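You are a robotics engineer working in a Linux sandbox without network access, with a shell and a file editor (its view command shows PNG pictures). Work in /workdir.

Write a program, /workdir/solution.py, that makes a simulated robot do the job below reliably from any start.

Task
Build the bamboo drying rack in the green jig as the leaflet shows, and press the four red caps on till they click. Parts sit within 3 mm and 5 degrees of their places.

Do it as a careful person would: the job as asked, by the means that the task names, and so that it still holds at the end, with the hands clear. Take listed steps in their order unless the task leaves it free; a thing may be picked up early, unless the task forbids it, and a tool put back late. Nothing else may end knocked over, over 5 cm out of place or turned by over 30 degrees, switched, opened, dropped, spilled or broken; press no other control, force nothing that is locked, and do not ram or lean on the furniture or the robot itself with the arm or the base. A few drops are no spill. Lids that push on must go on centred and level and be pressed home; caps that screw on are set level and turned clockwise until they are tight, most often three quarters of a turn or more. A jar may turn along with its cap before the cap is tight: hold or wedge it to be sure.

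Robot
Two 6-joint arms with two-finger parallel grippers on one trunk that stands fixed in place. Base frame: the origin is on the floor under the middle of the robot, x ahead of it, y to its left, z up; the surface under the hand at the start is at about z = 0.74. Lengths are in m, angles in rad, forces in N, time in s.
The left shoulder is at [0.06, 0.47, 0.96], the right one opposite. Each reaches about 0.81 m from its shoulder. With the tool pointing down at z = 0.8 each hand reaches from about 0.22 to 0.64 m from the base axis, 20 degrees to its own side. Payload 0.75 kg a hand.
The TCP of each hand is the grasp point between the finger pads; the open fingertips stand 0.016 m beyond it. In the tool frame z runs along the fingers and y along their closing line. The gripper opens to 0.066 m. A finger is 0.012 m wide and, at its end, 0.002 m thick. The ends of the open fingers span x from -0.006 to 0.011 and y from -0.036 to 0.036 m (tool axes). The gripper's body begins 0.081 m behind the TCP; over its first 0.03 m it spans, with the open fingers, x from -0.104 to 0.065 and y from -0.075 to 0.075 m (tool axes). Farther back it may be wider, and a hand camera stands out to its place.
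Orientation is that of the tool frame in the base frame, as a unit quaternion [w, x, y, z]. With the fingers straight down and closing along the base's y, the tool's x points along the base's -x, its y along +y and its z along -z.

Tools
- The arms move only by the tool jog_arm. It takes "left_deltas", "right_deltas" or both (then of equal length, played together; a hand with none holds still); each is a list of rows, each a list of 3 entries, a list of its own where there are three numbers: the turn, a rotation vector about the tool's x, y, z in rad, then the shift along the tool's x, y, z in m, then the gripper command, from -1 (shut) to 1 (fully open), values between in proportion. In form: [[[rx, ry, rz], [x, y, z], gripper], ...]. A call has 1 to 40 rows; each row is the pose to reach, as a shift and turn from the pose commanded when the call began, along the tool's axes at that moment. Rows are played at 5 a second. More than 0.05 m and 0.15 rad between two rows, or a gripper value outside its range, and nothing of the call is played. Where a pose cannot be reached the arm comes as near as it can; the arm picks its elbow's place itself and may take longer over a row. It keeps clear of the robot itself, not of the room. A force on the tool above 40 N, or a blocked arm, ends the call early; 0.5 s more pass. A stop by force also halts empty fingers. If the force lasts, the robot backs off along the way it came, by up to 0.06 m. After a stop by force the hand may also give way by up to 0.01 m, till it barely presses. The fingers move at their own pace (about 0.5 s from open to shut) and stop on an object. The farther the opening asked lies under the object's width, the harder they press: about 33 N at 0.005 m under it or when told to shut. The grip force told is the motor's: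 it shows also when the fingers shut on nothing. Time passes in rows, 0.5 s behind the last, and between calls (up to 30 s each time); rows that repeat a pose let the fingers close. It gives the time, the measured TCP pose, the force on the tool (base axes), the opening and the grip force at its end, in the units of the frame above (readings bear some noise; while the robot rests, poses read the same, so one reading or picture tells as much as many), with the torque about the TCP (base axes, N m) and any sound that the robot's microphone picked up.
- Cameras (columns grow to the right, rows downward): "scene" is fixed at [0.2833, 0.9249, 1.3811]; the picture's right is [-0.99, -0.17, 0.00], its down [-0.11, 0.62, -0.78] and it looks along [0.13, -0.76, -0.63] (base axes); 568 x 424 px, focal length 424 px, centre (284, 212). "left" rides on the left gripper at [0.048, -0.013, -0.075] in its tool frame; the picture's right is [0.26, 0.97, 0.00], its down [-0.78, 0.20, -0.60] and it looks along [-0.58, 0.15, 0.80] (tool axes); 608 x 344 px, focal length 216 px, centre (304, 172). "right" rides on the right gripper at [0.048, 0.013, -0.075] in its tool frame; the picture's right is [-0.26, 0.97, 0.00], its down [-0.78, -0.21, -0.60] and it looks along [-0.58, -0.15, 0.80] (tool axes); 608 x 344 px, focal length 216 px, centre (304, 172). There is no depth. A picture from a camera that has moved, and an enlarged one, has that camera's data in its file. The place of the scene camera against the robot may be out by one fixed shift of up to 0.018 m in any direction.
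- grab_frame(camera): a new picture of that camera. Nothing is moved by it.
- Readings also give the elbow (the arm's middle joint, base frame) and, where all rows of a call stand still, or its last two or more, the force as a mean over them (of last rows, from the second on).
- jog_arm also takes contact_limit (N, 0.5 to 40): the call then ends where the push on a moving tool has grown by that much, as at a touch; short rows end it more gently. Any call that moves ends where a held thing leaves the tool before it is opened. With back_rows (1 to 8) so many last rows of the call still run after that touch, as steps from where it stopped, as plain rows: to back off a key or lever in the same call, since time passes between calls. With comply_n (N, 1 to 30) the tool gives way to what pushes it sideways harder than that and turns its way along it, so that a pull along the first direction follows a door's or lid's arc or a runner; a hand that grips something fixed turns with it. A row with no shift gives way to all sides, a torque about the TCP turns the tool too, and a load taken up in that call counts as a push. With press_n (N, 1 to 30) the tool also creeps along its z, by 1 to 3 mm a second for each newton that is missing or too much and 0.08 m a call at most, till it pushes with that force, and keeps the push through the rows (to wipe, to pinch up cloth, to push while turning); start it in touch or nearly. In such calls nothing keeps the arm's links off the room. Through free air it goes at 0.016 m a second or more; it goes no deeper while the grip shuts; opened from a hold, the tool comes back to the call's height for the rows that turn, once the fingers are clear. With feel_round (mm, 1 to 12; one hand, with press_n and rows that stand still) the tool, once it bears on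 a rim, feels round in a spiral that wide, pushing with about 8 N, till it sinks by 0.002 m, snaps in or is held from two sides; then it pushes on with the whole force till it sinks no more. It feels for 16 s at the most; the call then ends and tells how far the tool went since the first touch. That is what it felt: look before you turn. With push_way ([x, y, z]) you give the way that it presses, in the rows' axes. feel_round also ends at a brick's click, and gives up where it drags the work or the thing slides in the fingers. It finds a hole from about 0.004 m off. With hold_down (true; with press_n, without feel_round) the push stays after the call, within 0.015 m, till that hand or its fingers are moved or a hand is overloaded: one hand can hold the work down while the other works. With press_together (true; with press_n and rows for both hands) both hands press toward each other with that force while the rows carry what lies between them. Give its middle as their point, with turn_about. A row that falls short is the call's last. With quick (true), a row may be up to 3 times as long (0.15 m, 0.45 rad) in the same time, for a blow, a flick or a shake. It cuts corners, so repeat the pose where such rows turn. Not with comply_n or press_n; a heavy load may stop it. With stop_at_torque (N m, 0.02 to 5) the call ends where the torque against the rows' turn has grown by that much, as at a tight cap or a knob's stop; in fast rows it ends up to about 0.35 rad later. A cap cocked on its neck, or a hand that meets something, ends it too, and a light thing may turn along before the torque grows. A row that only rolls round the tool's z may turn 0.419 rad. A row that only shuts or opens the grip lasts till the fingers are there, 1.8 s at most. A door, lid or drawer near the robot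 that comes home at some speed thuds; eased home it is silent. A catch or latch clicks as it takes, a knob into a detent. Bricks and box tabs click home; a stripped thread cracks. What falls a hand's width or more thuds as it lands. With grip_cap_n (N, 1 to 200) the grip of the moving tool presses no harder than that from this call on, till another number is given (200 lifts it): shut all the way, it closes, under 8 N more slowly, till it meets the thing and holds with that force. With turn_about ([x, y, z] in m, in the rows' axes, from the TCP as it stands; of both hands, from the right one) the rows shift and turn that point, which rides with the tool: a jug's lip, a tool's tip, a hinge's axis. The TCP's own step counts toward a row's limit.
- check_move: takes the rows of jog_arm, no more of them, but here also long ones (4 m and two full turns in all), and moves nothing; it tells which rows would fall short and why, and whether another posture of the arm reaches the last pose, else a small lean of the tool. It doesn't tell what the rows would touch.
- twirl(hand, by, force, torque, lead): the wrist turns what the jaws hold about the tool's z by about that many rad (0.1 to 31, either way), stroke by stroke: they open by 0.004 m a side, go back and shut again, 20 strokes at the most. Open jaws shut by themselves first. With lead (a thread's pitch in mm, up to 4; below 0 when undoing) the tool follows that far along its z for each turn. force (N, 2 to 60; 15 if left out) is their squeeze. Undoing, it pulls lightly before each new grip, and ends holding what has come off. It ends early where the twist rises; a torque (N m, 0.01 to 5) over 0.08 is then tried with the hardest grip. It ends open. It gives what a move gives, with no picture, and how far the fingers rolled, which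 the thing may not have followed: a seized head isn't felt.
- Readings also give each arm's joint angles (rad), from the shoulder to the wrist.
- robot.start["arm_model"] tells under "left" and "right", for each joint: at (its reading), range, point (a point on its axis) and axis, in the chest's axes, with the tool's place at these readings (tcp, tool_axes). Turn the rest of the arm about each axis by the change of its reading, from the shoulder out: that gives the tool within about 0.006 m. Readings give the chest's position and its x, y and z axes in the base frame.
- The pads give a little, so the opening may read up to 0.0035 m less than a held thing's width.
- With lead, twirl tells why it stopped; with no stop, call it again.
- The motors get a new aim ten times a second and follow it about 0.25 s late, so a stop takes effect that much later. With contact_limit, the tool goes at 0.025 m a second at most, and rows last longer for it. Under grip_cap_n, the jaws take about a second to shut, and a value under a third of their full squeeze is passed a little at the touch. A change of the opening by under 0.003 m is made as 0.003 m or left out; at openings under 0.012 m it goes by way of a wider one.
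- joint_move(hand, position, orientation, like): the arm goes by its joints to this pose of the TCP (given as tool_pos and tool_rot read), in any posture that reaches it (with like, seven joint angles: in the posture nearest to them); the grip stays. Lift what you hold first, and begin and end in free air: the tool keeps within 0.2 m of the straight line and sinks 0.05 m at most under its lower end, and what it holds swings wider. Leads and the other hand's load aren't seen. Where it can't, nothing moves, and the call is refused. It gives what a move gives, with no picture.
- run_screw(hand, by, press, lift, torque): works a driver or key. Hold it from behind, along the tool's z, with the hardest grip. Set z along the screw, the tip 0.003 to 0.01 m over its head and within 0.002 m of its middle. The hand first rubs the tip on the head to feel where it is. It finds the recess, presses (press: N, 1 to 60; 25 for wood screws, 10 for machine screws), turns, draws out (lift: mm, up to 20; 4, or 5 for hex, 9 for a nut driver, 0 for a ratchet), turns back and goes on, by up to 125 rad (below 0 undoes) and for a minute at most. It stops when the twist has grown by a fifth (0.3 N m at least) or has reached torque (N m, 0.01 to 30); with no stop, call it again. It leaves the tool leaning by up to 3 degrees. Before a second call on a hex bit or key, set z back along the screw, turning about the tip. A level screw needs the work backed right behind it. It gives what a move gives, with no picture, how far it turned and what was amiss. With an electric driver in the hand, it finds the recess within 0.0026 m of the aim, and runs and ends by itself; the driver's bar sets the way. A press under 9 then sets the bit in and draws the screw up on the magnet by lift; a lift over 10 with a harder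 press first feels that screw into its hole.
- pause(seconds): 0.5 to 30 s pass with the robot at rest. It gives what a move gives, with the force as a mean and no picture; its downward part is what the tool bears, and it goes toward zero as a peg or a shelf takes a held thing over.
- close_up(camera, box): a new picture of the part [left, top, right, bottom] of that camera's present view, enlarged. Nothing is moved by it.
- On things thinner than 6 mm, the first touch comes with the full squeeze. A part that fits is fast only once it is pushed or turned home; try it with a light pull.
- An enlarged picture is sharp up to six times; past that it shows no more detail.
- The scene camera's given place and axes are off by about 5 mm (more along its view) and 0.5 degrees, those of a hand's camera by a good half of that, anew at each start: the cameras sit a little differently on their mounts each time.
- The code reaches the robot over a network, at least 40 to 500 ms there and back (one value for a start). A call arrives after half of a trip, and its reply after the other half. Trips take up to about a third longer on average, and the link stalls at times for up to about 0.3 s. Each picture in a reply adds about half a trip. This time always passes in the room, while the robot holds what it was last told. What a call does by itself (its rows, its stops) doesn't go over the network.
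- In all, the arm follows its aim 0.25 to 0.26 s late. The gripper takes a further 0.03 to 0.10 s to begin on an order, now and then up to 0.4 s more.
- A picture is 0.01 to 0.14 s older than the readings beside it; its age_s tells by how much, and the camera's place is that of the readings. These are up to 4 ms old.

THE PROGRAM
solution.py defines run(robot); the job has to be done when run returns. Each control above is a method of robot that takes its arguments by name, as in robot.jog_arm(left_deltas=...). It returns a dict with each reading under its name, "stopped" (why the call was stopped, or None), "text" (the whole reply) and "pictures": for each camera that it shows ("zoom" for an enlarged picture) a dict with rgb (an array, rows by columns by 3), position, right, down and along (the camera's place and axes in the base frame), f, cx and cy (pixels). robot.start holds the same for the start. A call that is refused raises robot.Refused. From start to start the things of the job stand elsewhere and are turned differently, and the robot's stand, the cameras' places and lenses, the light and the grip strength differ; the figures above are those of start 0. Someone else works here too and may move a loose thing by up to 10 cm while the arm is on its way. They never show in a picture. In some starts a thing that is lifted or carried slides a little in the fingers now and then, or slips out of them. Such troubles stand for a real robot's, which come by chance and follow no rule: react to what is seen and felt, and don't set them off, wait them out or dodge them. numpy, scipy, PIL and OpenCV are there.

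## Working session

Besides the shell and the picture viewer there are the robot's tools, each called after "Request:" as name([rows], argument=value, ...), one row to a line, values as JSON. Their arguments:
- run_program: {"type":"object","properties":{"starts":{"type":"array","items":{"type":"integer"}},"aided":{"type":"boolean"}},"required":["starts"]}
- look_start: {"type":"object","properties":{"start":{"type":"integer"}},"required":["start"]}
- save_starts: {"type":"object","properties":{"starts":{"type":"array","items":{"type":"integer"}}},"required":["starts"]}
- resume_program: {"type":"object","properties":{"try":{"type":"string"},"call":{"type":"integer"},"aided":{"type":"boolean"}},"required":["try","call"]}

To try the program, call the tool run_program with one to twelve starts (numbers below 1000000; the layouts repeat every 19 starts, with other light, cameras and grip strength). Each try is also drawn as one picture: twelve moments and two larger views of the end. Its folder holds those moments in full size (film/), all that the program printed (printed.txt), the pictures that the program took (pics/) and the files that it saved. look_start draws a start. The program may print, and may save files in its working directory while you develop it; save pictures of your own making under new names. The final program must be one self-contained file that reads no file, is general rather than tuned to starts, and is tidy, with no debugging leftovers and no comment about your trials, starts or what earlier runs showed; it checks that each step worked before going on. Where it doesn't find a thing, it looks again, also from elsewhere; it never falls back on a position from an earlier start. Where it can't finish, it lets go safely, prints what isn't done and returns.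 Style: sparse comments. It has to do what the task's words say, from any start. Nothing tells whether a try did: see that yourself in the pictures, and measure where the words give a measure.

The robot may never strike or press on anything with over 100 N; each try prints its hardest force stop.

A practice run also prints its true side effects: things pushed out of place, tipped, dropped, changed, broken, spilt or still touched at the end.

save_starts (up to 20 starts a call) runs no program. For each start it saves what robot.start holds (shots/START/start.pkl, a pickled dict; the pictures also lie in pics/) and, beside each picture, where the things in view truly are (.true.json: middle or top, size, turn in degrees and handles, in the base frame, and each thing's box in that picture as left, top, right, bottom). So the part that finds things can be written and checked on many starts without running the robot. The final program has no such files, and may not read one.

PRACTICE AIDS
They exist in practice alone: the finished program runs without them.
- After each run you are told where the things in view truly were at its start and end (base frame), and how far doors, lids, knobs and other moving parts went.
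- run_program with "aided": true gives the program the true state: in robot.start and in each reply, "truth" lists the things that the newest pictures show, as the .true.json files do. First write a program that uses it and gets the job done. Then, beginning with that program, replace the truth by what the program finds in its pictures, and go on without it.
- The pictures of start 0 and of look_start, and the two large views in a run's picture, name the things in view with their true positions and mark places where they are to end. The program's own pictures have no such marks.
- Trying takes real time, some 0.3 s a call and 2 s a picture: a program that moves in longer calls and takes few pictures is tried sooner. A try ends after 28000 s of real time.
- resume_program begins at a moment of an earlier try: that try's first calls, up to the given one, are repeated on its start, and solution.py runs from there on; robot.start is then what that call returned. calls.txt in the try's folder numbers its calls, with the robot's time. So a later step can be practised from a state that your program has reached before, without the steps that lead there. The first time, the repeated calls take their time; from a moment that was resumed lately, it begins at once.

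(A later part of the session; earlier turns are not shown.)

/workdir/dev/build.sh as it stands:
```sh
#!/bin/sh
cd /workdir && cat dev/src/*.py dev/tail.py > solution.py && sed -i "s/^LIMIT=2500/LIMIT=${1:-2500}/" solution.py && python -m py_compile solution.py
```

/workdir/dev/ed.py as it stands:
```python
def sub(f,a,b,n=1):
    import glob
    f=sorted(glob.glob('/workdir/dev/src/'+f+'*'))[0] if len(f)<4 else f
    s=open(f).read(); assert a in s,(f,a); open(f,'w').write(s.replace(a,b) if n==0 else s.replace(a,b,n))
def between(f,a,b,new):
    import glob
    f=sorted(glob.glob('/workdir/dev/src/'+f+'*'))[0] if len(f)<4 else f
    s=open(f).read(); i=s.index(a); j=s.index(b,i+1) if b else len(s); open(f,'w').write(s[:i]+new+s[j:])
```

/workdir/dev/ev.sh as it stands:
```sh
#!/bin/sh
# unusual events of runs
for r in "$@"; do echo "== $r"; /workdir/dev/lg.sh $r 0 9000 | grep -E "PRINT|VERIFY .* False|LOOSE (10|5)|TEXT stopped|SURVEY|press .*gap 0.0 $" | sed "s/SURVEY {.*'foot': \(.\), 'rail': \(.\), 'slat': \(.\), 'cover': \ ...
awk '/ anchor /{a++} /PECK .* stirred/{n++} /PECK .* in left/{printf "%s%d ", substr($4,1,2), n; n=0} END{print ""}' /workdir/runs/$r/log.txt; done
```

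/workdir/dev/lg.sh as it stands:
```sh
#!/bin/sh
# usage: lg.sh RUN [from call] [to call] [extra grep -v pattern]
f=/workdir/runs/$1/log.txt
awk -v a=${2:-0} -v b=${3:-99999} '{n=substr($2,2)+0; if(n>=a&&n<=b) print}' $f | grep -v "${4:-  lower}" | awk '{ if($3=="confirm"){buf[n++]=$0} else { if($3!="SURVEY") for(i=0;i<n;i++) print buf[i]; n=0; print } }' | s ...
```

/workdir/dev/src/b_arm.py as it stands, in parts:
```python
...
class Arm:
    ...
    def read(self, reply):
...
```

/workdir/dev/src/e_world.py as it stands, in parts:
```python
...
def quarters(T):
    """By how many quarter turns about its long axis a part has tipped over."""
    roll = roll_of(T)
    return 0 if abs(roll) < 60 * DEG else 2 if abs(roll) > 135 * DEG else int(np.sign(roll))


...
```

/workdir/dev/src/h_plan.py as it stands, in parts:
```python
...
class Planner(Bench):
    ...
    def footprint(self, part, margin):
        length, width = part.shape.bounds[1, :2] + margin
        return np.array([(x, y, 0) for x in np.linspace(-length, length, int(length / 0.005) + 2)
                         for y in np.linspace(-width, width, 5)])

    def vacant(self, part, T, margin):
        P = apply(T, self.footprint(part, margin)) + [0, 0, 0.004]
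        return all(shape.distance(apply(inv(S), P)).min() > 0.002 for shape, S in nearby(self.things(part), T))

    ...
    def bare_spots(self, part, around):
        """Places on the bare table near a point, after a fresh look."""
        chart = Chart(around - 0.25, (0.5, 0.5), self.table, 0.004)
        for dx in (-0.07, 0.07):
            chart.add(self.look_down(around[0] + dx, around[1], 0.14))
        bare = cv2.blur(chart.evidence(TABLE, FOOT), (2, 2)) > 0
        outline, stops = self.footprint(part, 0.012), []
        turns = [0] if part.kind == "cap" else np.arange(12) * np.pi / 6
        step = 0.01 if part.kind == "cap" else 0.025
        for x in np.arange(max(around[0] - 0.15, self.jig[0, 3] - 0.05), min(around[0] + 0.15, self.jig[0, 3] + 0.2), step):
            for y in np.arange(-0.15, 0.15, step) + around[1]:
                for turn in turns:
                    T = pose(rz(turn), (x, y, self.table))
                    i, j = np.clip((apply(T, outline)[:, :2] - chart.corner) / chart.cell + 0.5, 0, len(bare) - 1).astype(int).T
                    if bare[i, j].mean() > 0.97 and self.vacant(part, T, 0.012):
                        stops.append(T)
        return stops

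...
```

```bash
cd /workdir; cat dev/tn.py; python dev/tn.py 032_start9 "dowel cap" 90 246 'y>-0.24' | tail -22; dev/lg.sh 032_start9 141 176 XXX | cut -c1-120
```

```text
import pickle,sys
d=pickle.load(open('/workdir/runs/%s/dbg.pkl'%sys.argv[1],'rb'))
name,a,b=sys.argv[2],int(sys.argv[3]),int(sys.argv[4]); last=None
cond=sys.argv[5] if len(sys.argv)>5 else 'True'
for n in sorted(d['truths']):
    if a<=n<=b:
        s=[(c,yaw,t) for nm,c,yaw,t in d['truths'][n] if name in nm and eval(cond,dict(x=c[0],y=c[1],z=c[2]))]
        if s and s!=last: print(n,s); last=s
167 [([0.568, 0.153, 0.749], -123.0, 87), ([0.522, -0.061, 0.754], 29.0, 0)]
168 [([0.568, 0.153, 0.749], -123.0, 87), ([0.522, -0.061, 0.752], 29.0, 0)]
169 [([0.568, 0.153, 0.749], -123.0, 87), ([0.522, -0.061, 0.749], 29.0, 1)]
170 [([0.568, 0.153, 0.749], -123.0, 87), ([0.523, -0.06, 0.749], 29.0, 0)]
171 [([0.568, 0.153, 0.749], -123.0, 87), ([0.524, -0.059, 0.749], 29.0, 0)]
202 [([0.568, 0.153, 0.749], -123.0, 87), ([0.525, -0.059, 0.749], 28.0, 0)]
203 [([0.568, 0.153, 0.749], -123.0, 87), ([0.524, -0.058, 0.749], 28.0, 0)]
204 [([0.568, 0.153, 0.749], -123.0, 87), ([0.52, -0.06, 0.829], 28.0, 2)]
205 [([0.568, 0.153, 0.749], -123.0, 87), ([0.568, 0.055, 0.804], -10.0, 1)]
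206 [([0.568, 0.153, 0.749], -123.0, 87), ([0.568, 0.054, 0.798], -10.0, 1)]
207 [([0.568, 0.153, 0.749], -123.0, 87), ([0.569, 0.053, 0.793], -10.0, 1)]
208 [([0.568, 0.153, 0.749], -123.0, 87), ([0.568, 0.053, 0.786], -10.0, 1)]
209 [([0.568, 0.153, 0.749], -123.0, 87), ([0.569, 0.052, 0.78], -10.0, 1)]
210 [([0.568, 0.153, 0.749], -123.0, 87), ([0.568, 0.052, 0.774], -10.0, 1)]
211 [([0.568, 0.153, 0.749], -123.0, 87), ([0.567, 0.05, 0.765], -10.0, 0)]
212 [([0.568, 0.153, 0.749], -123.0, 87), ([0.567, 0.05, 0.758], -10.0, 0)]
213 [([0.568, 0.153, 0.749], -123.0, 87), ([0.568, 0.052, 0.755], -10.0, 1)]
214 [([0.568, 0.153, 0.749], -123.0, 87), ([0.568, 0.051, 0.754], -10.0, 1)]
215 [([0.568, 0.153, 0.749], -123.0, 87), ([0.569, 0.052, 0.752], -10.0, 1)]
216 [([0.568, 0.153, 0.749], -123.0, 87), ([0.569, 0.052, 0.751], -10.0, 1)]
217 [([0.568, 0.153, 0.749], -123.0, 87), ([0.569, 0.052, 0.749], -10.0, 1)]
220 [([0.568, 0.153, 0.749], -123.0, 87), ([0.569, 0.052, 0.749], -10.0, 0)]
#142 pregrasp fit 84 [-1.7 2.4 0.4] mm [0.2 -0.1 0. ] deg share 0.98 shown 0.00 colour 0.96
#142 lower [-4. -5.5 -44. ] [-0.49, 0.06, -0.29] lag 5.0 free 3.0 F [1.5 -0.4 2.7]
#143 lower [-1.7 -2.2 -38.2] [-0.38, 0.19, -0.04] lag 5.2 free 3.0 F [1.7 1.4 2.5]
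#144 lower [-0.8 -1.1 -32.5] [-0.12, -0.04, -0.02] lag 5.5 free 3.0 F [1.1 0.7 2.4]
#145 lower [-0.3 -0.2 -26.6] [0.16, 0.15, -0.28] lag 5.6 free 3.0 F [1. 0.5 3.2]
#146 lower [0.5 -0.2 -20.5] [0.05, -0.19, -0.09] lag 5.5 free 3.2 F [1. 0.4 2.3]
#147 lower [0.6 -0. -13.9] [0.05, -0.23, -0.08] lag 4.9 free 3.2 F [-0.2 0.4 1.8]
#148 lower [0.4 0.2 -9.6] [0.05, -0.15, -0.06] lag 5.2 free 3.2 F [0.4 -0.2 2.7]
#149 lower [0.9 0.5 -5.1] [0.11, -0.35, 0.06] lag 3.9 free 3.2 F [-1.2 -0.9 3.1]
#150 lower [-1.4 0.6 -4.2] [0.01, 0.42, 0.3] lag 4.7 free 3.2 F [1.9 0.8 2.9]
#151 lower [-0.8 0.4 -2.5] [-0.1, 0.25, 0.34] lag 4.5 free 3.2 F [-1.3 -0.5 2.8]
#152 lower [-0.2 0.4 -1.2] [-0.13, 0.1, 0.29] lag 4.7 free 3.2 F [1.2 -0.4 2.9]
#153 lower [2. 0.5 2.6] [-0.04, -0.47, -0.11] lag 2.4 free 3.2 F [-4.6 -2.1 2.8]
#154 picked cap gap 17.1
#157 lower [-0.4 -4.1 -55.7] [-0.44, -0.02, -0.19] lag 5.6 free 2.8 F [1.4 1.1 2. ]
#158 lower [0. -1.5 -49.5] [-0.25, -0.03, 0.22] lag 5.5 free 2.8 F [0.5 0.7 2.3]
#159 lower [0.2 -0.9 -43.5] [-0.17, 0.05, 0.1] lag 5.5 free 2.8 F [0.7 0.5 2. ]
#160 lower [0. 0.1 -38. ] [-0.09, 0.06, 0.05] lag 5.9 free 2.8 F [0.3 1.3 2.6]
#161 lower [-0.5 0.6 -31.7] [-0.0, 0.14, -0.03] lag 5.6 free 2.8 F [0.8 0.2 2.2]
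#162 lower [-0.4 0.5 -25.4] [-0.01, 0.11, 0.04] lag 5.3 free 2.8 F [-0.2 0.7 3. ]
#163 lower [-0.5 0.8 -19.2] [0.04, 0.08, 0.07] lag 5.1 free 3.0 F [0.2 1.2 1.9]
#164 lower [-0. 1.2 -13.6] [0.19, -0.06, 0.07] lag 4.9 free 3.0 F [-1.4 -0.3 3.1]
#165 lower [-0.1 1.5 -10. ] [0.21, -0.06, 0.09] lag 4.8 free 3.1 F [-1.4 -1.9 2.3]
#166 lower [0.7 1.5 -6.6] [0.29, -0.22, 0.14] lag 3.7 free 3.1 F [-4.1 -3.3 2.6]
#167 lower [0.4 0.3 -4.1] [0.12, 0.06, -0.28] lag 2.7 free 3.1 F [-3.6 -2.8 2.8]
#168 lower [0.6 0.4 -2.5] [0.15, 0.0, -0.27] lag 2.6 free 3.1 F [-4.3 -3.5 1.6]
#168 lower [0.6 0.4 -4.5] [0.0, 0.0, 0.0] lag 2.6 free 6.0 F [-4.3 -3.5 1.6]
#169 lower [1.1 0.6 -1.3] [0.0, 0.0, 0.0] lag 2.5 free 6.0 F [-6.8 -5.5 3.8]
#170 lower [-0.1 0. -1. ] [0.0, 0.0, 0.0] lag 5.1 free 6.0 F [-6.7 -4.6 5.6]
#171 lower [-1.5 -1.3 -1. ] [0.0, 0.0, 0.0] lag 8.0 free 6.0 F [-7. -6.6 7.8]
```

```bash
cd /workdir; python - <<'E'
exec(open('dev/ed.py').read())
sub('h_','''        outline, stops = self.footprint(part, 0.012), []
''','''        margin = 0.028 if part.kind == "cap" and quarters(part.T) else 0.012
        outline, stops = self.footprint(part, margin), []
''')
sub('h_','self.vacant(part, T, 0.012):\n                        stops','self.vacant(part, T, margin):\n                        stops')
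sub('h_','''                         for y in np.linspace(-width, width, 5)])''','''                         for y in np.linspace(-width, width, int(width / 0.006) + 2)])''')
E
dev/build.sh
```

```text
(no output)
```

Request:
run_program(starts=[29,33,34,24], aided=true)

```text
start 29: the program ran to its end; ended at 2180 s after 1369 calls; force stops 0; side effects: none; picture: runs/033_start29/film.png
truly, at the start (base frame, m): dowelled foot middle [0.449, 0.424, 0.767], turned 99.0 degrees; notched rail middle [0.412, 0.361, 0.748], turned 1.0 degrees; green cover strip middle [0.466, 0.493, 0.756], turned 4.0 degrees; dowelled foot middle [0.564, -0.044, 0.767], turned -8.0 degrees; notched rail middle [0.637, 0.349, 0.748], turned 89.0 degrees; green cover strip middle [0.411, 0.581, 0.751], turned 8.0 degrees; bamboo slat middle [0.422, -0.057, 0.756], turned 0.0 degrees; bamboo slat middle [0.405, -0.096, 0.756], turned 0.0 degrees; bamboo slat middle [0.388, -0.153, 0.756], turned 2.0 degrees; bamboo slat middle [0.41, -0.204, 0.756], turned -5.0 degrees; bamboo slat middle [0.417, -0.298, 0.751], turned -7.0 degrees; dowel cap middle [0.382, -0.015, 0.749], turned 179.0 degrees; dowel cap middle [0.57, -0.191, 0.749], turned -26.0 degrees; dowel cap middle [0.619, -0.119, 0.749], turned -156.0 degrees; dowel cap middle [0.627, -0.227, 0.749], turned -23.0 degrees; red cracker pack middle [0.36, -0.375, 0.75], turned -2.0 degrees
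truly, at the end (base frame, m): dowelled foot middle [0.411, 0.043, 0.779], turned 90.0 degrees; notched rail middle [0.486, 0.165, 0.778], turned -90.0 degrees; green cover strip middle [0.485, 0.165, 0.79], turned -90.0 degrees; dowelled foot middle [0.411, 0.287, 0.779], turned 90.0 degrees; notched rail middle [0.336, 0.166, 0.778], turned 90.0 degrees; green cover strip middle [0.442, -0.145, 0.744], turned 91.0 degrees; bamboo slat middle [0.411, 0.249, 0.782], turned 0.0 degrees; bamboo slat middle [0.41, 0.208, 0.782], turned -1.0 degrees; bamboo slat middle [0.411, 0.165, 0.782], turned -1.0 degrees; bamboo slat middle [0.41, 0.123, 0.782], turned -1.0 degrees; bamboo slat middle [0.411, 0.081, 0.782], turned -1.0 degrees; dowel cap middle [0.382, -0.015, 0.749], turned 179.0 degrees; dowel cap middle [0.485, -0.231, 0.749], turned 22.0 degrees; yellow cracker pack middle [0.36, -0.465, 0.75], turned 2.0 degrees; red cracker pack middle [0.36, -0.375, 0.75], turned -2.0 degrees; noodle cracker box right front ear middle [0.325, -0.616, 0.741], turned to -0.0 degrees (shut 90.0, open 0.0)
truly, parts that move: noodle cracker box right front ear turns from 90 (shut) to 0 (open) degrees: -0 at the start, -0 to -0 on the way, -0 at the end
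1272 Trouble: a pose is out of reach.
1462 Trouble: the fingers did not get round a cover.
1541 Trouble: the fingers did not get round a cover.
1621 Trouble: the fingers did not get round a cover.
1702 Trouble: the fingers did not get round a cover.
1780 Trouble: the fingers did not get round a cover.
1860 Trouble: the fingers did not get round a cover.
1939 Trouble: the fingers did not get round a cover.
2014 Trouble: the fingers did not get round a cover.
2094 Trouble: the fingers did not get round a cover.
2173 Trouble: the fingers did not get round a cover.
2173 Stopped: a cover could not be seated. Not done: cover, cap, cap, cap, cap.
cpu 179

start 33: the program ran to its end; ended at 1762 s after 1325 calls; force stops 0; side effects: none; picture: runs/033_start33/film.png
truly, at the start (base frame, m): dowelled foot middle [0.601, 0.177, 0.767], turned 8.0 degrees; notched rail middle [0.426, 0.308, 0.748], turned -1.0 degrees; green cover strip middle [0.435, 0.44, 0.756], turned 5.0 degrees; dowelled foot middle [0.596, -0.067, 0.767], turned -1.0 degrees; notched rail middle [0.509, 0.367, 0.748], turned -175.0 degrees; green cover strip middle [0.435, 0.493, 0.756], turned 0.0 degrees; bamboo slat middle [0.405, -0.092, 0.756], turned 0.0 degrees; bamboo slat middle [0.432, -0.154, 0.756], turned -1.0 degrees; bamboo slat middle [0.515, -0.204, 0.753], turned -2.0 degrees; bamboo slat middle [0.383, -0.251, 0.756], turned 2.0 degrees; bamboo slat middle [0.368, -0.34, 0.75], turned 0.0 degrees; dowel cap middle [0.745, -0.265, 0.749], turned 154.0 degrees; dowel cap middle [0.675, -0.294, 0.749], turned -38.0 degrees; dowel cap middle [0.546, 0.016, 0.749], turned -129.0 degrees; dowel cap middle [0.584, -0.247, 0.749], turned -62.0 degrees; red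 cracker pack middle [0.36, -0.425, 0.75], turned -2.0 degrees
truly, at the end (base frame, m): dowelled foot middle [0.411, -0.006, 0.779], turned 90.0 degrees; notched rail middle [0.336, 0.115, 0.778], turned -90.0 degrees; green cover strip middle [0.334, 0.115, 0.79], turned -90.0 degrees; dowelled foot middle [0.409, 0.237, 0.779], turned 90.0 degrees; notched rail middle [0.485, 0.115, 0.778], turned 90.0 degrees; green cover strip middle [0.486, 0.115, 0.79], turned -90.0 degrees; bamboo slat middle [0.409, 0.2, 0.782], turned 0.0 degrees; bamboo slat middle [0.411, 0.157, 0.782], turned 0.0 degrees; bamboo slat middle [0.411, 0.116, 0.782], turned 0.0 degrees; bamboo slat middle [0.41, 0.074, 0.782], turned -180.0 degrees; bamboo slat middle [0.411, 0.032, 0.782], turned 0.0 degrees; dowel cap middle [0.336, -0.006, 0.803], turned 153.0 degrees; dowel cap middle [0.486, -0.006, 0.803], turned 22.0 degrees; dowel cap middle [0.484, 0.238, 0.803], turned -59.0 degrees; dowel cap middle [0.334, 0.237, 0.803], turned -41.0 degrees; yellow cracker pack middle [0.36, -0.515, 0.75], turned 2.0 degrees
cpu 102

start 34: the program ran to its end; ended at 1589 s after 1122 calls; force stops 1, the hardest at 52 N; side effects: sr cap3 on the floor; picture: runs/033_start34/film.png
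truly, at the start (base frame, m): dowelled foot middle [0.602, 0.366, 0.767], turned 162.0 degrees; notched rail middle [0.441, 0.52, 0.748], turned 6.0 degrees; green cover strip middle [0.436, 0.642, 0.756], turned -3.0 degrees; dowelled foot middle [0.607, 0.035, 0.767], turned -5.0 degrees; notched rail middle [0.458, 0.588, 0.748], turned 1.0 degrees; green cover strip middle [0.44, 0.727, 0.75], turned 0.0 degrees; bamboo slat middle [0.398, 0.113, 0.756], turned -5.0 degrees; bamboo slat middle [0.415, 0.051, 0.756], turned 0.0 degrees; bamboo slat middle [0.413, 0.003, 0.756], turned 2.0 degrees; bamboo slat middle [0.408, -0.064, 0.756], turned 2.0 degrees; bamboo slat middle [0.379, -0.125, 0.756], turned -6.0 degrees; dowel cap middle [0.557, 0.132, 0.749], turned 35.0 degrees; dowel cap middle [0.513, -0.167, 0.749], turned 14.0 degrees; dowel cap middle [0.707, 0.145, 0.749], turned 84.0 degrees; dowel cap middle [0.546, 0.054, 0.749], turned -53.0 degrees; red cracker pack middle [0.36, -0.225, 0.75], turned -2.0 degrees
truly, at the end (base frame, m): dowelled foot middle [0.409, 0.193, 0.779], turned 90.0 degrees; notched rail middle [0.484, 0.315, 0.778], turned -90.0 degrees; green cover strip middle [0.485, 0.315, 0.79], turned -90.0 degrees; dowelled foot middle [0.41, 0.437, 0.779], turned -90.0 degrees; notched rail middle [0.334, 0.315, 0.778], turned -90.0 degrees; green cover strip middle [0.335, 0.314, 0.79], turned -90.0 degrees; bamboo slat middle [0.409, 0.399, 0.782], turned 0.0 degrees; bamboo slat middle [0.409, 0.358, 0.782], turned 0.0 degrees; bamboo slat middle [0.409, 0.316, 0.782], turned 0.0 degrees; bamboo slat middle [0.409, 0.274, 0.782], turned 0.0 degrees; bamboo slat middle [0.409, 0.232, 0.782], turned 0.0 degrees; dowel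 cap middle [0.485, 0.437, 0.803], turned 64.0 degrees; dowel cap middle [0.484, 0.193, 0.803], turned 26.0 degrees; dowel cap middle [0.335, 0.437, 0.803], turned 134.0 degrees; noodle cracker box right front ear middle [0.325, -0.466, 0.741], turned to -0.0 degrees (shut 90.0, open 0.0); noodle cracker box right side middle [0.325, -0.578, 0.741], turned to 0.0 degrees (shut 90.0, open 0.0)
truly, parts that move: noodle cracker box right front ear turns from 90 (shut) to 0 (open) degrees: -0 at the start, -0 to -0 on the way, -0 at the end; noodle cracker box inner wall turns from 90 (shut) to 0 (open) degrees: -0 at the start, -0 to -0 on the way, -0 at the end; noodle cracker box right side turns from 90 (shut) to 0 (open) degrees: 0 at the start, 0 to 0 on the way, 0 at the end
136 Trouble: a cap is out of reach.
328 Trouble: the left arm stopped.
1197 Trouble: the left arm stopped.
1583 Stopped: no cap was found. Not done: cap.
cpu 119

start 24: the program ran to its end; ended at 1671 s after 1212 calls; force stops 0; side effects: none; picture: runs/033_start24/film.png
truly, at the start (base frame, m): dowelled foot middle [0.589, 0.156, 0.767], turned -17.0 degrees; notched rail middle [0.444, 0.327, 0.748], turned 0.0 degrees; green cover strip middle [0.43, 0.439, 0.756], turned 2.0 degrees; dowelled foot middle [0.578, -0.11, 0.767], turned -10.0 degrees; notched rail middle [0.447, 0.371, 0.748], turned 0.0 degrees; green cover strip middle [0.402, 0.495, 0.756], turned 4.0 degrees; bamboo slat middle [0.423, -0.1, 0.756], turned 1.0 degrees; bamboo slat middle [0.403, -0.153, 0.756], turned 1.0 degrees; bamboo slat middle [0.404, -0.212, 0.756], turned 0.0 degrees; bamboo slat middle [0.414, -0.269, 0.756], turned 0.0 degrees; bamboo slat middle [0.435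, -0.338, 0.753], turned 15.0 degrees; dowel cap middle [0.645, -0.111, 0.749], turned 174.0 degrees; dowel cap middle [0.392, -0.05, 0.749], turned 160.0 degrees; dowel cap middle [0.659, 0.112, 0.749], turned 101.0 degrees; dowel cap middle [0.62, -0.29, 0.749], turned -46.0 degrees; red cracker pack middle [0.36, -0.425, 0.75], turned -2.0 degrees
truly, at the end (base frame, m): dowelled foot middle [0.41, 0.237, 0.779], turned 90.0 degrees; notched rail middle [0.335, 0.115, 0.778], turned -90.0 degrees; green cover strip middle [0.335, 0.114, 0.79], turned -90.0 degrees; dowelled foot middle [0.409, -0.008, 0.779], turned -90.0 degrees; notched rail middle [0.485, 0.115, 0.778], turned -90.0 degrees; green cover strip middle [0.485, 0.115, 0.79], turned -90.0 degrees; bamboo slat middle [0.411, 0.199, 0.782], turned 0.0 degrees; bamboo slat middle [0.411, 0.157, 0.782], turned 0.0 degrees; bamboo slat middle [0.41, 0.115, 0.782], turned 0.0 degrees; bamboo slat middle [0.411, 0.073, 0.782], turned 180.0 degrees; bamboo slat middle [0.408, 0.031, 0.782], turned -180.0 degrees; dowel cap middle [0.335, 0.237, 0.803], turned 175.0 degrees; dowel cap middle [0.334, -0.008, 0.803], turned 123.0 degrees; dowel cap middle [0.485, 0.237, 0.803], turned 151.0 degrees; dowel cap middle [0.484, -0.008, 0.803], turned -61.0 degrees; yellow cracker pack middle [0.36, -0.515, 0.75], turned 2.0 degrees
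truly, parts that move: noodle cracker box right front ear turns from 90 (shut) to 0 (open) degrees: -0 at the start, -0 to -0 on the way, -0 at the end; noodle cracker box inner wall turns from 90 (shut) to 0 (open) degrees: -0 at the start, -0 to -0 on the way, -0 at the end; noodle cracker box front wall turns from 90 (shut) to 0 (open) degrees: -0 at the start, -0 to -0 on the way, -0 at the end; noodle cracker box left front ear turns from 90 (shut) to 0 (open) degrees: -0 at the start, -0 to -0 on the way, -0 at the end
cpu 123
```

```bash
cd /workdir; cp -r dev/src dev/src_033; dev/ev.sh 033_start29 033_start34 033_start33 033_start24; grep "WAY" runs/033_start29/log.txt | grep cover | head -8 | cut -c1-200
```

```text
== 033_start29
#74 SURVEY 22524 | #729 VERIFY slat False [-1.3 -1.7 3.9] yaw -0.6 | #733 VERIFY slat False [-1.3 -1.7 3.8] yaw -0.6 | #893 LOOSE 5 fit 386 [-1.7 -6.3 12.3] share 0.76 n 79 | #893 PRINT Trouble: a pose is out of reach. | #933 SURVEY 00011 | #993 PRINT Trouble: the fingers did not get round a cover. | #1022 SURVEY 00011 | #1035 PRINT Trouble: the fingers did not get round a cover. | #1064 SURVEY 00011 | #1076 PRINT Trouble: the fingers did not get round a cover. | #1105 SURVEY 00011 | #1118 PRINT Trouble: the fingers did not get round a cover. | #1147 SURVEY 00011 | #1159 PRINT Trouble: the fingers did not get round a cover. | #1188 SURVEY 00011 | #1201 PRINT Trouble: the fingers did not get round a cover. | #1230 SURVEY 00011 | #1243 PRINT Trouble: the fingers did not get round a cover. | #1271 SURVEY 00011 | #1283 PRINT Trouble: the fingers did not get round a cover. | #1312 SURVEY 00011 | #1325 PRINT Trouble: the fingers did not get round a cover. | #1354 SURVEY 00011 | #1367 PRINT Trouble: the fingers did not get round a cover. |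 #1367 PRINT Stopped: a cover could not be seated. Not done: cover, cap, cap, cap, cap. | 
ra1 ra1 sl3 sl1 sl1 sl1 sl1 sl2 co1 
== 033_start34
#74 SURVEY 22524 | #87 PRINT Trouble: a cap is out of reach. | #231 TEXT stopped in row 7 (left hand): the held thing left the tool;  | #231 PRINT Trouble: the left arm stopped. | #259 SURVEY 02524 | #846 LOOSE 10 fit 390 [5.9 -0.1 -1.6] share 0.96 n 23 | #858 TEXT stopped in row 5 (left hand): the force on the tool passed its limit at 52 N (the readings | #858 PRINT Trouble: the left arm stopped. | #866 VERIFY slat False [-1.3 0.2 0.1] yaw -0.1 | #887 SURVEY 00102 | #1083 SURVEY 00000 | #1121 SURVEY 00000 | #1121 PRINT Stopped: no cap was found. Not done: cap. | 
ra1 ra2 sl1 sl1 sl1 sl1 sl2 co2 co1 ca3 ca4 ca2 ca1 
== 033_start33
#74 SURVEY 22524 | #662 VERIFY slat False [-2.2 0.5 0. ] yaw 179.9 | #667 VERIFY slat False [-2.1 -1.2 0. ] yaw 180.0 | #787 VERIFY slat False [0.6 4.1 4.6] yaw -0.2 | #876 VERIFY slat False [2.3 0.7 0.1] yaw -0.1 | #880 VERIFY slat False [2.4 0.6 0. ] yaw -0.1 | 
ra1 ra2 sl2 sl2 sl1 sl1 sl1 sl1 co2 co11 ca1 ca2 ca1 ca1 
== 033_start24
#74 SURVEY 22523 | #196 VERIFY foot False [1.5 -0. 2.3] yaw -179.6 | #200 VERIFY foot False [1.9 -0.2 2.8] yaw -179.6 | #723 VERIFY slat False [-2.3 -0.9 -0. ] yaw 179.9 | #728 VERIFY slat False [-2.1 0.8 -0.1] yaw 179.9 | #755 VERIFY slat False [-0.9 0.7 -0.2] yaw -179.9 | #765 VERIFY slat False [2. 2.3 0. ] yaw -0.2 | #1089 SURVEY 00000 | #1127 SURVEY 00001 | #1181 VERIFY slat False [-1.6 -0. 0.2] yaw -179.9 | #1191 VERIFY slat False [-1.6 -0.4 0.3] yaw 180.0 | #1201 VERIFY slat False [-1.7 -0.6 0.3] yaw -180.0 | 
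ra1 ra1 sl2 sl1 sl1 sl1 sl2 co2 co2 ca3 ca2 ca1 ca1 
1160.5 #823 WAY direct cover [470.9 491.8 751.8] yaw 2.9 roll -0.1 pitch -0.1 left cost 0.0 lean 0 at [-21.   0.  17.] open 0.044 -> [487.  164.3 786.6] yaw -90.7 roll 0.0 pitch 0.0
1237.1 #875 WAY relay cover [417.5 577.8 747.3] yaw 7.2 roll -40.9 pitch -0.1 left cost 9.4 lean 40 at [49.7 -0.  17.1] open 0.044 -> [ 436.4 -142.7  740.6] yaw 90.0 roll 0.0 pitch 0.0
1383.1 #948 WAY relay cover [416.9 580.9 745.4] yaw 5.6 roll -30.2 pitch -0.2 left cost 11.1 lean 45 at [29.5 -0.  16.6] open 0.044 -> [ 436.4 -142.7  740.6] yaw 90.0 roll 0.0 pitch 0.0
1450.1 #984 WAY direct cover [ 442.6 -146.9  742.4] yaw 90.0 roll -0.0 pitch -0.0 right cost 2.8 lean 30 at [-48.    0.   17.9] open 0.044 -> [337.  166.1 786.6] yaw 89.4 roll 0.0 pitch 0.0
1529.0 #1026 WAY direct cover [ 442.6 -147.1  741.9] yaw 90.0 roll -0.0 pitch -0.0 right cost 4.0 lean 35 at [-27.9   0.   17.5] open 0.044 -> [337.1 166.  786.6] yaw 89.4 roll 0.0 pitch 0.0
1610.3 #1068 WAY direct cover [ 442.6 -147.1  742. ] yaw 89.9 roll 0.0 pitch -0.0 right cost 6.8 lean 35 at [-6.9  0.  17.5] open 0.044 -> [337.1 165.9 786.6] yaw 89.5 roll 0.0 pitch 0.0
1689.8 #1109 WAY direct cover [ 442.7 -147.   741.9] yaw 90.0 roll -0.0 pitch -0.0 right cost 7.8 lean 35 at [-48.9   0.   17.5] open 0.044 -> [337.2 165.7 786.6] yaw 89.3 roll 0.0 pitch 0.0
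1768.7 #1151 WAY direct cover [ 442.8 -146.9  742.3] yaw 89.9 roll -0.0 pitch -0.0 right cost 8.3 lean 45 at [12.5  0.  16.6] open 0.044 -> [337.  165.6 786.6] yaw 89.4 roll 0.0 pitch 0.0
```

```bash
cd /workdir; dev/lg.sh 033_start29 866 900 | cut -c1-200; dev/lg.sh 033_start29 976 993 XXX | cut -c1-140; python dev/tn.py 033_start29 cover 866 993 'y>0.5 or y<0' | awk 'NR%4==1' | cut -c1-100
```

```text
#866 confirm cover fit 374 [487.1 163.8 786.9] yaw -90.7 roll -0.0 pitch 0.1 share 0.96 shown 1.00 colour 0.89
#866 VERIFY cover True [-0.2 -0.6 0.1] yaw 179.9 roll -0.0 pitch 0.0
#870 confirm cover fit 383 [417.5 577.8 747.3] yaw 7.2 roll -40.9 pitch -0.1 share 0.99 shown 1.00 colour 0.98
#875 WAY relay cover [417.5 577.8 747.3] yaw 7.2 roll -40.9 pitch -0.1 left cost 9.4 lean 40 at [49.7 -0. 17.1] open 0.044 -> [436.4 -142.7 740.6] yaw 90.0 roll 0.0 pitch
#878 pregrasp fit 384 [0. -0.3 0. ] mm [0.1 0. 0.2] deg share 0.74 shown 0.00 colour 0.99
#888 picked cover gap 23.6
#893 in_hand fit 385 [0.1 0.2 0.5] mm [0.3 -0.6 0.6] deg share 0.14 n 14
#893 try 5 fit 386 [-1.7 -6.3 12.3] mm [10.1 20. 8.5] deg share 0.76 n 79
#893 LOOSE 5 fit 386 [-1.7 -6.3 12.3] mm [10.1 20. 8.5] deg share 0.76 n 79
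#893 try 10 fit 387 [17.4 -1.4 14.5] mm [-1. 8.9 0.3] deg share 0.08 n 6
#893 try 10 fit 388 [18.4 -0.4 2.2] mm [-0. 3.9 0.2] deg share 0.03 n 3
#893 try 10 fit 389 [4.6 -0.4 1.9] mm [-0.3 3.1 0.1] deg share 0.03 n 3
#893 PRINT Trouble: a pose is out of reach.
#984 confirm cover fit 454 [442.6 -146.9 742.4] yaw 90.0 roll -0.0 pitch -0.0 share 0.94 shown 1.00 colour 0.87
#984 WAY direct cover [442.6 -146.9 742.4] yaw 90.0 roll -0.0 pitch -0.0 right cost 2.8 lean 30 at [-48. 0. 17.9] open 0.044 -> [337. 166.1 
#986 pregrasp fit 455 [-0.6 1. 0.3] mm [-0.5 -0.1 0.1] deg share 0.99 shown 0.00 colour 0.92
#986 lower [-1.8 -4.3 -38.5] [-0.62, 0.21, -0.31] lag 4.5 free 3.3 F [0.2 0.4 1.9]
#987 lower [-1.3 -1.9 -33.9] [-0.35, 0.36, -0.23] lag 5.9 free 3.3 F [1.3 0.4 3.4]
#988 lower [0.6 -0.4 -26. ] [0.02, -0.34, -0.14] lag 4.0 free 3.4 F [-0.9 -1.3 2.2]
#989 lower [-1. -1. -21.4] [-0.12, 0.09, 0.04] lag 5.4 free 3.4 F [-0.7 -0.4 3.5]
#990 lower [-0.8 -1. -16.5] [-0.21, 0.33, -0.03] lag 6.4 free 3.5 F [0.7 0.8 2.9]
#991 lower [0.6 -0.4 -11.3] [-0.14, 0.07, -0.05] lag 6.7 free 3.5 F [0.3 0.8 2.4]
#992 lower [0.9 -0.3 -7.7] [-0.14, 0.06, -0.06] lag 6.9 free 3.5 F [-1.9 -1.8 6. ]
#993 lower [0.9 -0.5 -6.8] [-0.27, 0.15, -0.25] lag 8.5 free 4.2 F [-4.2 -1.8 9.5]
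#993 PRINT Trouble: the fingers did not get round a cover.
866 [([0.411, 0.581, 0.751], 8.0, 41)]
891 [([0.474, -0.129, 0.886], 100.0, 27)]
896 [([0.41, 0.576, 0.781], 6.0, 25)]
900 [([0.41, 0.579, 0.756], 6.0, 24)]
904 [([0.411, 0.584, 0.75], 6.0, 31)]
965 [([0.438, -0.144, 0.82], 90.0, 21)]
970 [([0.438, -0.141, 0.758], 91.0, 21)]
974 [([0.438, -0.142, 0.748], 91.0, 21)]
```

```bash
cd /workdir; python dev/show.py 033_start29 454 455 '#986' '#893' 2>&1 | tail -2
```

```text
(no output)
```

View /workdir/pics/a.png

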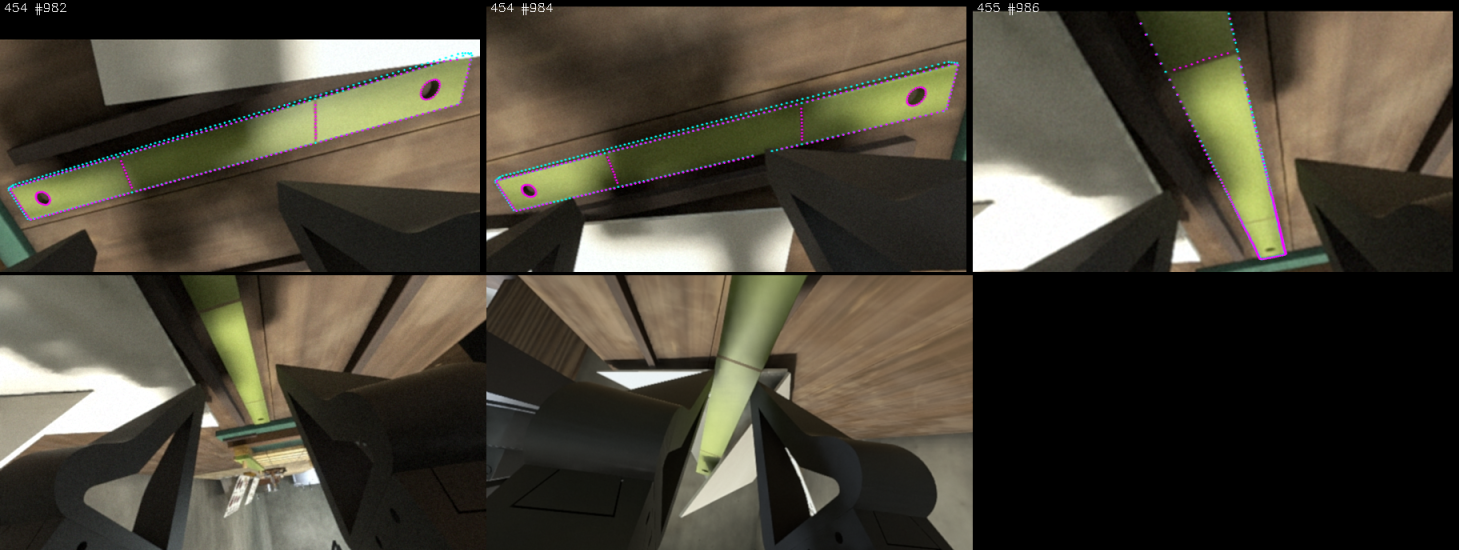

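```bash
cd /workdir; dev/lg.sh 033_start34 74 135 | grep -v "hollow\|confirm" | cut -c1-200;  dev/lg.sh 033_start34 826 860 XXX | grep -v hollow | cut -c1-170; python dev/tn.py 033_start34 "dowel cap" 60 900 'x>0.6 or z<.74 or z>.76' | cut -c1-150 | head -30
```

```text
#74 SURVEY {'foot': 2, 'rail': 2, 'slat': 5, 'cover': 2, 'cap': 4}
#87 PRINT Trouble: a cap is out of reach.
#91 WAY direct foot [614. 353.1 738.4] yaw 71.1 roll -2.3 pitch 0.2 left cost 1.0 lean 5 at [-1. 0. 19.5] open 0.044 -> [416.5 184.7 750.7] yaw -1.0 roll 0.0 pitch 0.0
#93 pregrasp fit 80 [1.1 -0.5 1.5] mm [0.8 -0.2 0.1] deg share 0.91 shown 0.00 colour 0.98
#106 picked foot gap 23.2
#110 in_hand fit 81 [0.5 -0.4 -0.1] mm [-0.6 -0.3 -0.1] deg share 0.89 n 97
#110 try 1 fit 82 [0.2 -0.6 0.9] mm [-0.8 -1.1 -0.2] deg share 0.92 n 100
#112 in_hand fit 83 [0.4 -0.2 -0.1] mm [0. -0.4 -0.1] deg share 0.84 n 73
#112 try 1 fit 84 [0.2 -0.3 0.6] mm [-0.2 -1.2 -0.2] deg share 0.84 n 73
#112 anchor [-0.6 0.5 0.1] mm [0.1 0. -0.1] deg
#120 slide [2.6 -2.3 -0.3] [-0. 0.2 0.5] lag 1.3 F [6.4 -5.4 -1. ]
#121 slide [1.7 -1.2 2.9] [-0. -0.2 0.3] lag 8.4 F [3.6 -5.5 0.8]
#122 slide [1.4 -0.5 3.4] [-0.4 0. 0.7] lag 9.8 F [0.8 -1.5 7.6]
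#123 slide [0.8 0.7 2. ] [-0.1 0.1 0.7] lag 5.9 F [-5.3 4.5 6.4]
#124 seated foot [0.8 0.7 2. ] yaw 0.7 roll -0.1 pitch -0.1 lag -0.7
#131 VERIFY foot True [-0.5 -0.6 0.1] yaw 0.1 roll 0.0 pitch 0.0
#135 WAY relay foot [612.4 21.7 736.5] yaw 83.5 roll -3.9 pitch -0.7 left cost 2.2 lean 35 at [75.9 3.3 40.5] open 0.044 -> [418.1 281.7 750.7] yaw 29.0 roll 0.0 pitch 0.
#826 lower [0.6 -1.7 -10.4] [-0.37, -0.26, -0.04] lag -4.0 free 2.7 F [-8.1 8. 2.4]
#827 lower [-1. 0.2 -4.4] [0.08, 0.04, -0.1] lag -2.7 free 2.7 F [-5.5 4.4 2.5]
#828 lower [-0.9 0.1 0.4] [0.1, -0.01, -0.12] lag -3.3 free 2.7 F [-6.4 4.7 2.3]
#829 picked cap gap 18.0
#833 in_hand fit 385 [0.1 -0.1 -0.6] mm [-0.2 -0. 0. ] deg share 1.00 n 33
#835 in_hand fit 386 [0.2 -0.1 -0.6] mm [-0.1 -0. 0. ] deg share 1.00 n 34
#835 anchor [-0.9 -1.2 0.7] mm [0. -0.1 0. ] deg
#835 lower [-3.3 -1.5 -32.7] [-0.33, 0.5, -0.35] lag 3.5 free 5.0 F [0.8 0. 3.8]
#836 lower [-2.7 0. -26.5] [0.06, 0.36, 0.13] lag 3.2 free 5.0 F [0. -0.3 3.4]
#837 lower [-0.7 -1.2 -22.1] [-0.03, 0.1, -0.2] lag 3.5 free 5.0 F [1.4 -0.1 2.5]
#838 lower [-0.1 -0.4 -18.3] [-0.01, 0.1, -0.23] lag 2.9 free 5.0 F [0.9 -0.6 2.8]
#839 lower [0.3 -0.5 -16. ] [-0.06, 0.03, -0.27] lag 2.6 free 5.0 F [0.9 -0.9 3.1]
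#840 lower [0.8 -0.3 -13.9] [-0.23, -0.25, -0.08] lag 2.1 free 5.0 F [-1.2 -0.1 2.4]
#842 PECK cap stirred left -1.6
#843 PECK cap stirred left -2.1
#844 PECK cap stirred left -3.1
#845 PECK cap stirred left -5.6
#846 in_hand fit 388 [2.3 -0.4 0.5] mm [-0.1 -0. 0. ] deg share 0.72 n 18
#846 try 1 fit 389 [5.1 -0.2 -0. ] mm [-0.5 -14.6 0. ] deg share 0.96 n 22
#846 try 10 fit 390 [5.9 -0.1 -1.6] mm [-0.3 -3.4 0. ] deg share 0.96 n 23
#846 LOOSE 10 fit 390 [5.9 -0.1 -1.6] mm [-0.3 -3.4 0. ] deg share 0.96 n 23
#846 PECK cap high end left -6.7
#847 lower [-0.2 -0.4 -4.9] [-2.06, 1.96, -0.14] lag 2.1 free 5.0 F [0.9 0.7 1.3]
#848 lower [-0.1 -1. -3.3] [-1.22, 1.02, 0.45] lag 1.5 free 5.0 F [1.2 -0.5 1.1]
#849 lower [-0.4 -1.1 -3. ] [-0.49, 0.58, -0.02] lag 2.4 free 5.0 F [-1.2 1.2 4.9]
#850 lower [-0.4 -1. -2.9] [-0.37, 0.53, -0.12] lag 3.8 free 5.0 F [-0.5 2.5 5.3]
#851 lower [-0.3 -0.7 -2.4] [0.12, 0.12, -0.24] lag 4.6 free 5.0 F [-2.2 1.5 7.5]
#852 lower [-0.7 -0.4 -1.6] [0.34, 0.34, -0.64] lag 5.2 free 5.0 F [-4.5 2.3 14.5]
#852 PECK cap in left 1.6
#853 press [-0.7 -0.1 0.1] lag 3.9 F [2.3 2.5 3.4] gap 17.7 
#854 press [-1.5 -0.9 -0.4] lag 7.1 F [3.1 -0.3 9.7] gap 17.7 
#855 press [-2.5 -2.3 -1.6] lag 8.5 F [2.4 0.7 12.7] gap 17.7 
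#856 press [-5.6 -4.4 -5.4] lag 8.5 F [3.2 -0.3 15.6] gap 17.5 
#857 press [-5.5 -4.5 -5.5] lag 14.6 F [-3.5 -0.4 32.8] gap 17.3 
#858 TEXT stopped in row 5 (left hand): the force on the tool passed its limit at 52 N (the readings are from after the stop); the commanded pose is now the measured one 
#858 OFF left [-16. -13.1 -14.1] mm [3. -3. 0.] deg q [0.42, 0.09, 2.49, -0.75, 0.58, 1.8] rows 5 
#858 PRINT Trouble: the left arm stopped.
#859 TEXT None 
#860 TEXT None 
60 [([0.707, 0.145, 0.749], 84.0, 0)]
787 [([0.552, 0.14, 0.834], 36.0, 3), ([0.707, 0.145, 0.749], 84.0, 0)]
788 [([0.483, 0.438, 0.859], 64.0, 1), ([0.707, 0.145, 0.749], 84.0, 0)]
790 [([0.486, 0.439, 0.837], 64.0, 1), ([0.707, 0.145, 0.749], 84.0, 0)]
792 [([0.484, 0.439, 0.832], 64.0, 1), ([0.707, 0.145, 0.749], 84.0, 0)]
793 [([0.483, 0.438, 0.826], 64.0, 1), ([0.707, 0.145, 0.749], 84.0, 0)]
794 [([0.483, 0.438, 0.823], 64.0, 1), ([0.707, 0.145, 0.749], 84.0, 0)]
795 [([0.482, 0.438, 0.821], 64.0, 1), ([0.707, 0.145, 0.749], 84.0, 0)]
796 [([0.482, 0.438, 0.819], 64.0, 1), ([0.707, 0.145, 0.749], 84.0, 0)]
797 [([0.481, 0.438, 0.815], 64.0, 1), ([0.707, 0.145, 0.749], 84.0, 0)]
798 [([0.482, 0.438, 0.814], 64.0, 0), ([0.707, 0.145, 0.749], 84.0, 0)]
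799 [([0.483, 0.437, 0.813], 65.0, 0), ([0.707, 0.145, 0.749], 84.0, 0)]
800 [([0.483, 0.438, 0.812], 64.0, 0), ([0.707, 0.145, 0.749], 84.0, 0)]
802 [([0.484, 0.438, 0.811], 65.0, 0), ([0.707, 0.145, 0.749], 84.0, 0)]
803 [([0.484, 0.437, 0.81], 64.0, 0), ([0.707, 0.145, 0.749], 84.0, 0)]
804 [([0.483, 0.438, 0.807], 64.0, 1), ([0.707, 0.145, 0.749], 84.0, 0)]
805 [([0.483, 0.438, 0.806], 64.0, 1), ([0.707, 0.145, 0.749], 84.0, 0)]
806 [([0.484, 0.437, 0.804], 64.0, 1), ([0.707, 0.145, 0.749], 84.0, 0)]
807 [([0.483, 0.437, 0.804], 64.0, 1), ([0.707, 0.145, 0.749], 84.0, 0)]
808 [([0.484, 0.438, 0.804], 64.0, 0), ([0.707, 0.145, 0.749], 84.0, 0)]
809 [([0.484, 0.438, 0.803], 65.0, 0), ([0.707, 0.145, 0.749], 84.0, 0)]
811 [([0.484, 0.436, 0.803], 64.0, 0), ([0.707, 0.145, 0.749], 84.0, 0)]
831 [([0.484, 0.436, 0.803], 64.0, 0), ([0.707, 0.145, 0.749], 84.0, 0), ([0.542, 0.061, 0.827], -53.0, 2)]
832 [([0.484, 0.436, 0.803], 64.0, 0), ([0.707, 0.145, 0.749], 84.0, 0), ([0.337, 0.438, 0.863], 31.0, 0)]
834 [([0.484, 0.436, 0.803], 64.0, 0), ([0.707, 0.145, 0.749], 84.0, 0), ([0.337, 0.438, 0.837], 32.0, 1)]
836 [([0.484, 0.436, 0.803], 64.0, 0), ([0.707, 0.145, 0.749], 84.0, 0), ([0.336, 0.437, 0.831], 31.0, 0)]
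837 [([0.484, 0.436, 0.803], 64.0, 0), ([0.707, 0.145, 0.749], 84.0, 0), ([0.334, 0.438, 0.826], 31.0, 0)]
838 [([0.484, 0.436, 0.803], 64.0, 0), ([0.707, 0.145, 0.749], 84.0, 0), ([0.333, 0.437, 0.823], 31.0, 0)]
839 [([0.484, 0.436, 0.803], 64.0, 0), ([0.707, 0.145, 0.749], 84.0, 0), ([0.333, 0.437, 0.82], 31.0, 0)]
840 [([0.484, 0.436, 0.803], 64.0, 0), ([0.707, 0.145, 0.749], 84.0, 0), ([0.332, 0.437, 0.818], 31.0, 0)]
```

```bash
cd /workdir; python dev/tn.py 033_start34 "dowel cap" 840 865 'x<0.4' | cut -c1-150;  dev/lg.sh 033_start34 815 826 | grep -v hollow | cut -c1-200; dev/lg.sh 033_start34 887 1125 | grep "WAY\|SURVEY\|PRINT\|VERIFY" | cut -c1-190;  python dev/tn.py 033_start34 "dowel cap" 860 1125 'x>0.5 or z<0.7' | cut -c1-150 | awk 'NR%3==1' | head -20
```

```text
840 [([0.332, 0.437, 0.818], 31.0, 0)]
841 [([0.332, 0.437, 0.817], 31.0, 0)]
842 [([0.332, 0.437, 0.815], 31.0, 0)]
843 [([0.332, 0.436, 0.814], 31.0, 2)]
844 [([0.332, 0.436, 0.813], 31.0, 2)]
845 [([0.332, 0.436, 0.811], 27.0, 22)]
847 [([0.332, 0.435, 0.811], 27.0, 22)]
848 [([0.332, 0.435, 0.81], 26.0, 24)]
849 [([0.332, 0.435, 0.809], 26.0, 24)]
850 [([0.332, 0.435, 0.809], 26.0, 23)]
851 [([0.332, 0.435, 0.809], 26.0, 25)]
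852 [([0.332, 0.435, 0.808], 25.0, 26)]
853 [([0.331, 0.434, 0.807], 24.0, 32)]
854 [([0.331, 0.434, 0.807], 23.0, 38)]
855 [([0.33, 0.433, 0.807], 20.0, 45)]
856 [([0.327, 0.431, 0.806], 3.0, 65)]
857 [([0.327, 0.431, 0.805], 3.0, 66)]
858 [([0.327, 0.431, 0.806], 2.0, 67)]
859 [([-0.074, 0.551, 0.013], -80.0, 135)]
860 [([-0.21, 0.721, 0.009], 112.0, 180)]
#817 confirm cap fit 381 [496.1 426.7 794.6] yaw 31.2 roll 0.0 pitch 0.0 share 0.93 shown 1.00 colour 0.98
#817 VERIFY cap True [0.5 -0.7 0.5] yaw 30.0 roll -0.0 pitch 0.0
#821 confirm cap fit 383 [549.1 42.1 737.8] yaw 4.5 roll -0.0 pitch 0.0 share 1.00 shown 1.00 colour 0.96
#821 WAY direct cap [549.1 42.1 737.8] yaw 4.5 roll -0.0 pitch 0.0 left cost 2.0 lean 25 at [-3. 3. 22.] open 0.044 -> [345.9 430.7 792.7] yaw 89.0 roll 0.0 pitch 0.0
#823 pregrasp fit 384 [0.9 -0.1 -0.1] mm [-0.1 -0. -0. ] deg share 1.00 shown 0.00 colour 0.97
#887 SURVEY {'foot': 0, 'rail': 0, 'slat': 1, 'cover': 0, 'cap': 2}
#892 VERIFY slat True [-0.6 0.2 0.1] yaw -0.0 roll -0.0 pitch 0.0
#904 WAY relay cap [714. 129.4 738.6] yaw 2.9 roll 0.0 pitch 0.0 left cost 16.7 lean 50 at [-7.3 4.2 23.9] open 0.044 -> [438.5 103.4 738.7] yaw 45.0 roll 0.0 pitch 0.0
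#931 WAY direct cap [440.1 99.4 737.8] yaw 36.3 roll 0.1 pitch 0.4 left cost 0.2 lean 0 at [0. 0. 21.] open 0.044 -> [345.7 430.2 792.7] yaw 44.0 roll 0.0 pitch 0.0
#974 VERIFY cap True [0.1 0.2 0.2] yaw 45.0 roll -0.0 pitch 0.0
#984 WAY relay cap [510.2 -176.8 738.3] yaw -11.2 roll 0.0 pitch 0.0 right cost 0.9 lean 10 at [-0.4 -1.7 21.8] open 0.044 -> [378.5 3.4 738.7] yaw -15.0 roll 0.0 pitch 0
#1025 WAY direct cap [383.7 2. 737.3] yaw -1.4 roll 0.0 pitch -0.0 left cost 0.5 lean 10 at [-1.2 1.2 21.8] open 0.044 -> [490.7 182.3 792.7] yaw 14.0 roll 0.0 pitch 0.0
#1062 VERIFY cap True [-0.2 -0.5 0.3] yaw 15.0 roll -0.0 pitch 0.0
#1083 SURVEY {'foot': 0, 'rail': 0, 'slat': 0, 'cover': 0, 'cap': 0}
#1121 SURVEY {'foot': 0, 'rail': 0, 'slat': 0, 'cover': 0, 'cap': 0}
#1121 PRINT Stopped: no cap was found. Not done: cap.
860 [([0.513, -0.167, 0.749], 14.0, 0), ([0.707, 0.145, 0.749], 84.0, 0), ([-0.21, 0.721, 0.009], 112.0, 180)]
915 [([0.513, -0.167, 0.749], 14.0, 0), ([-0.21, 0.721, 0.009], 112.0, 180)]
```

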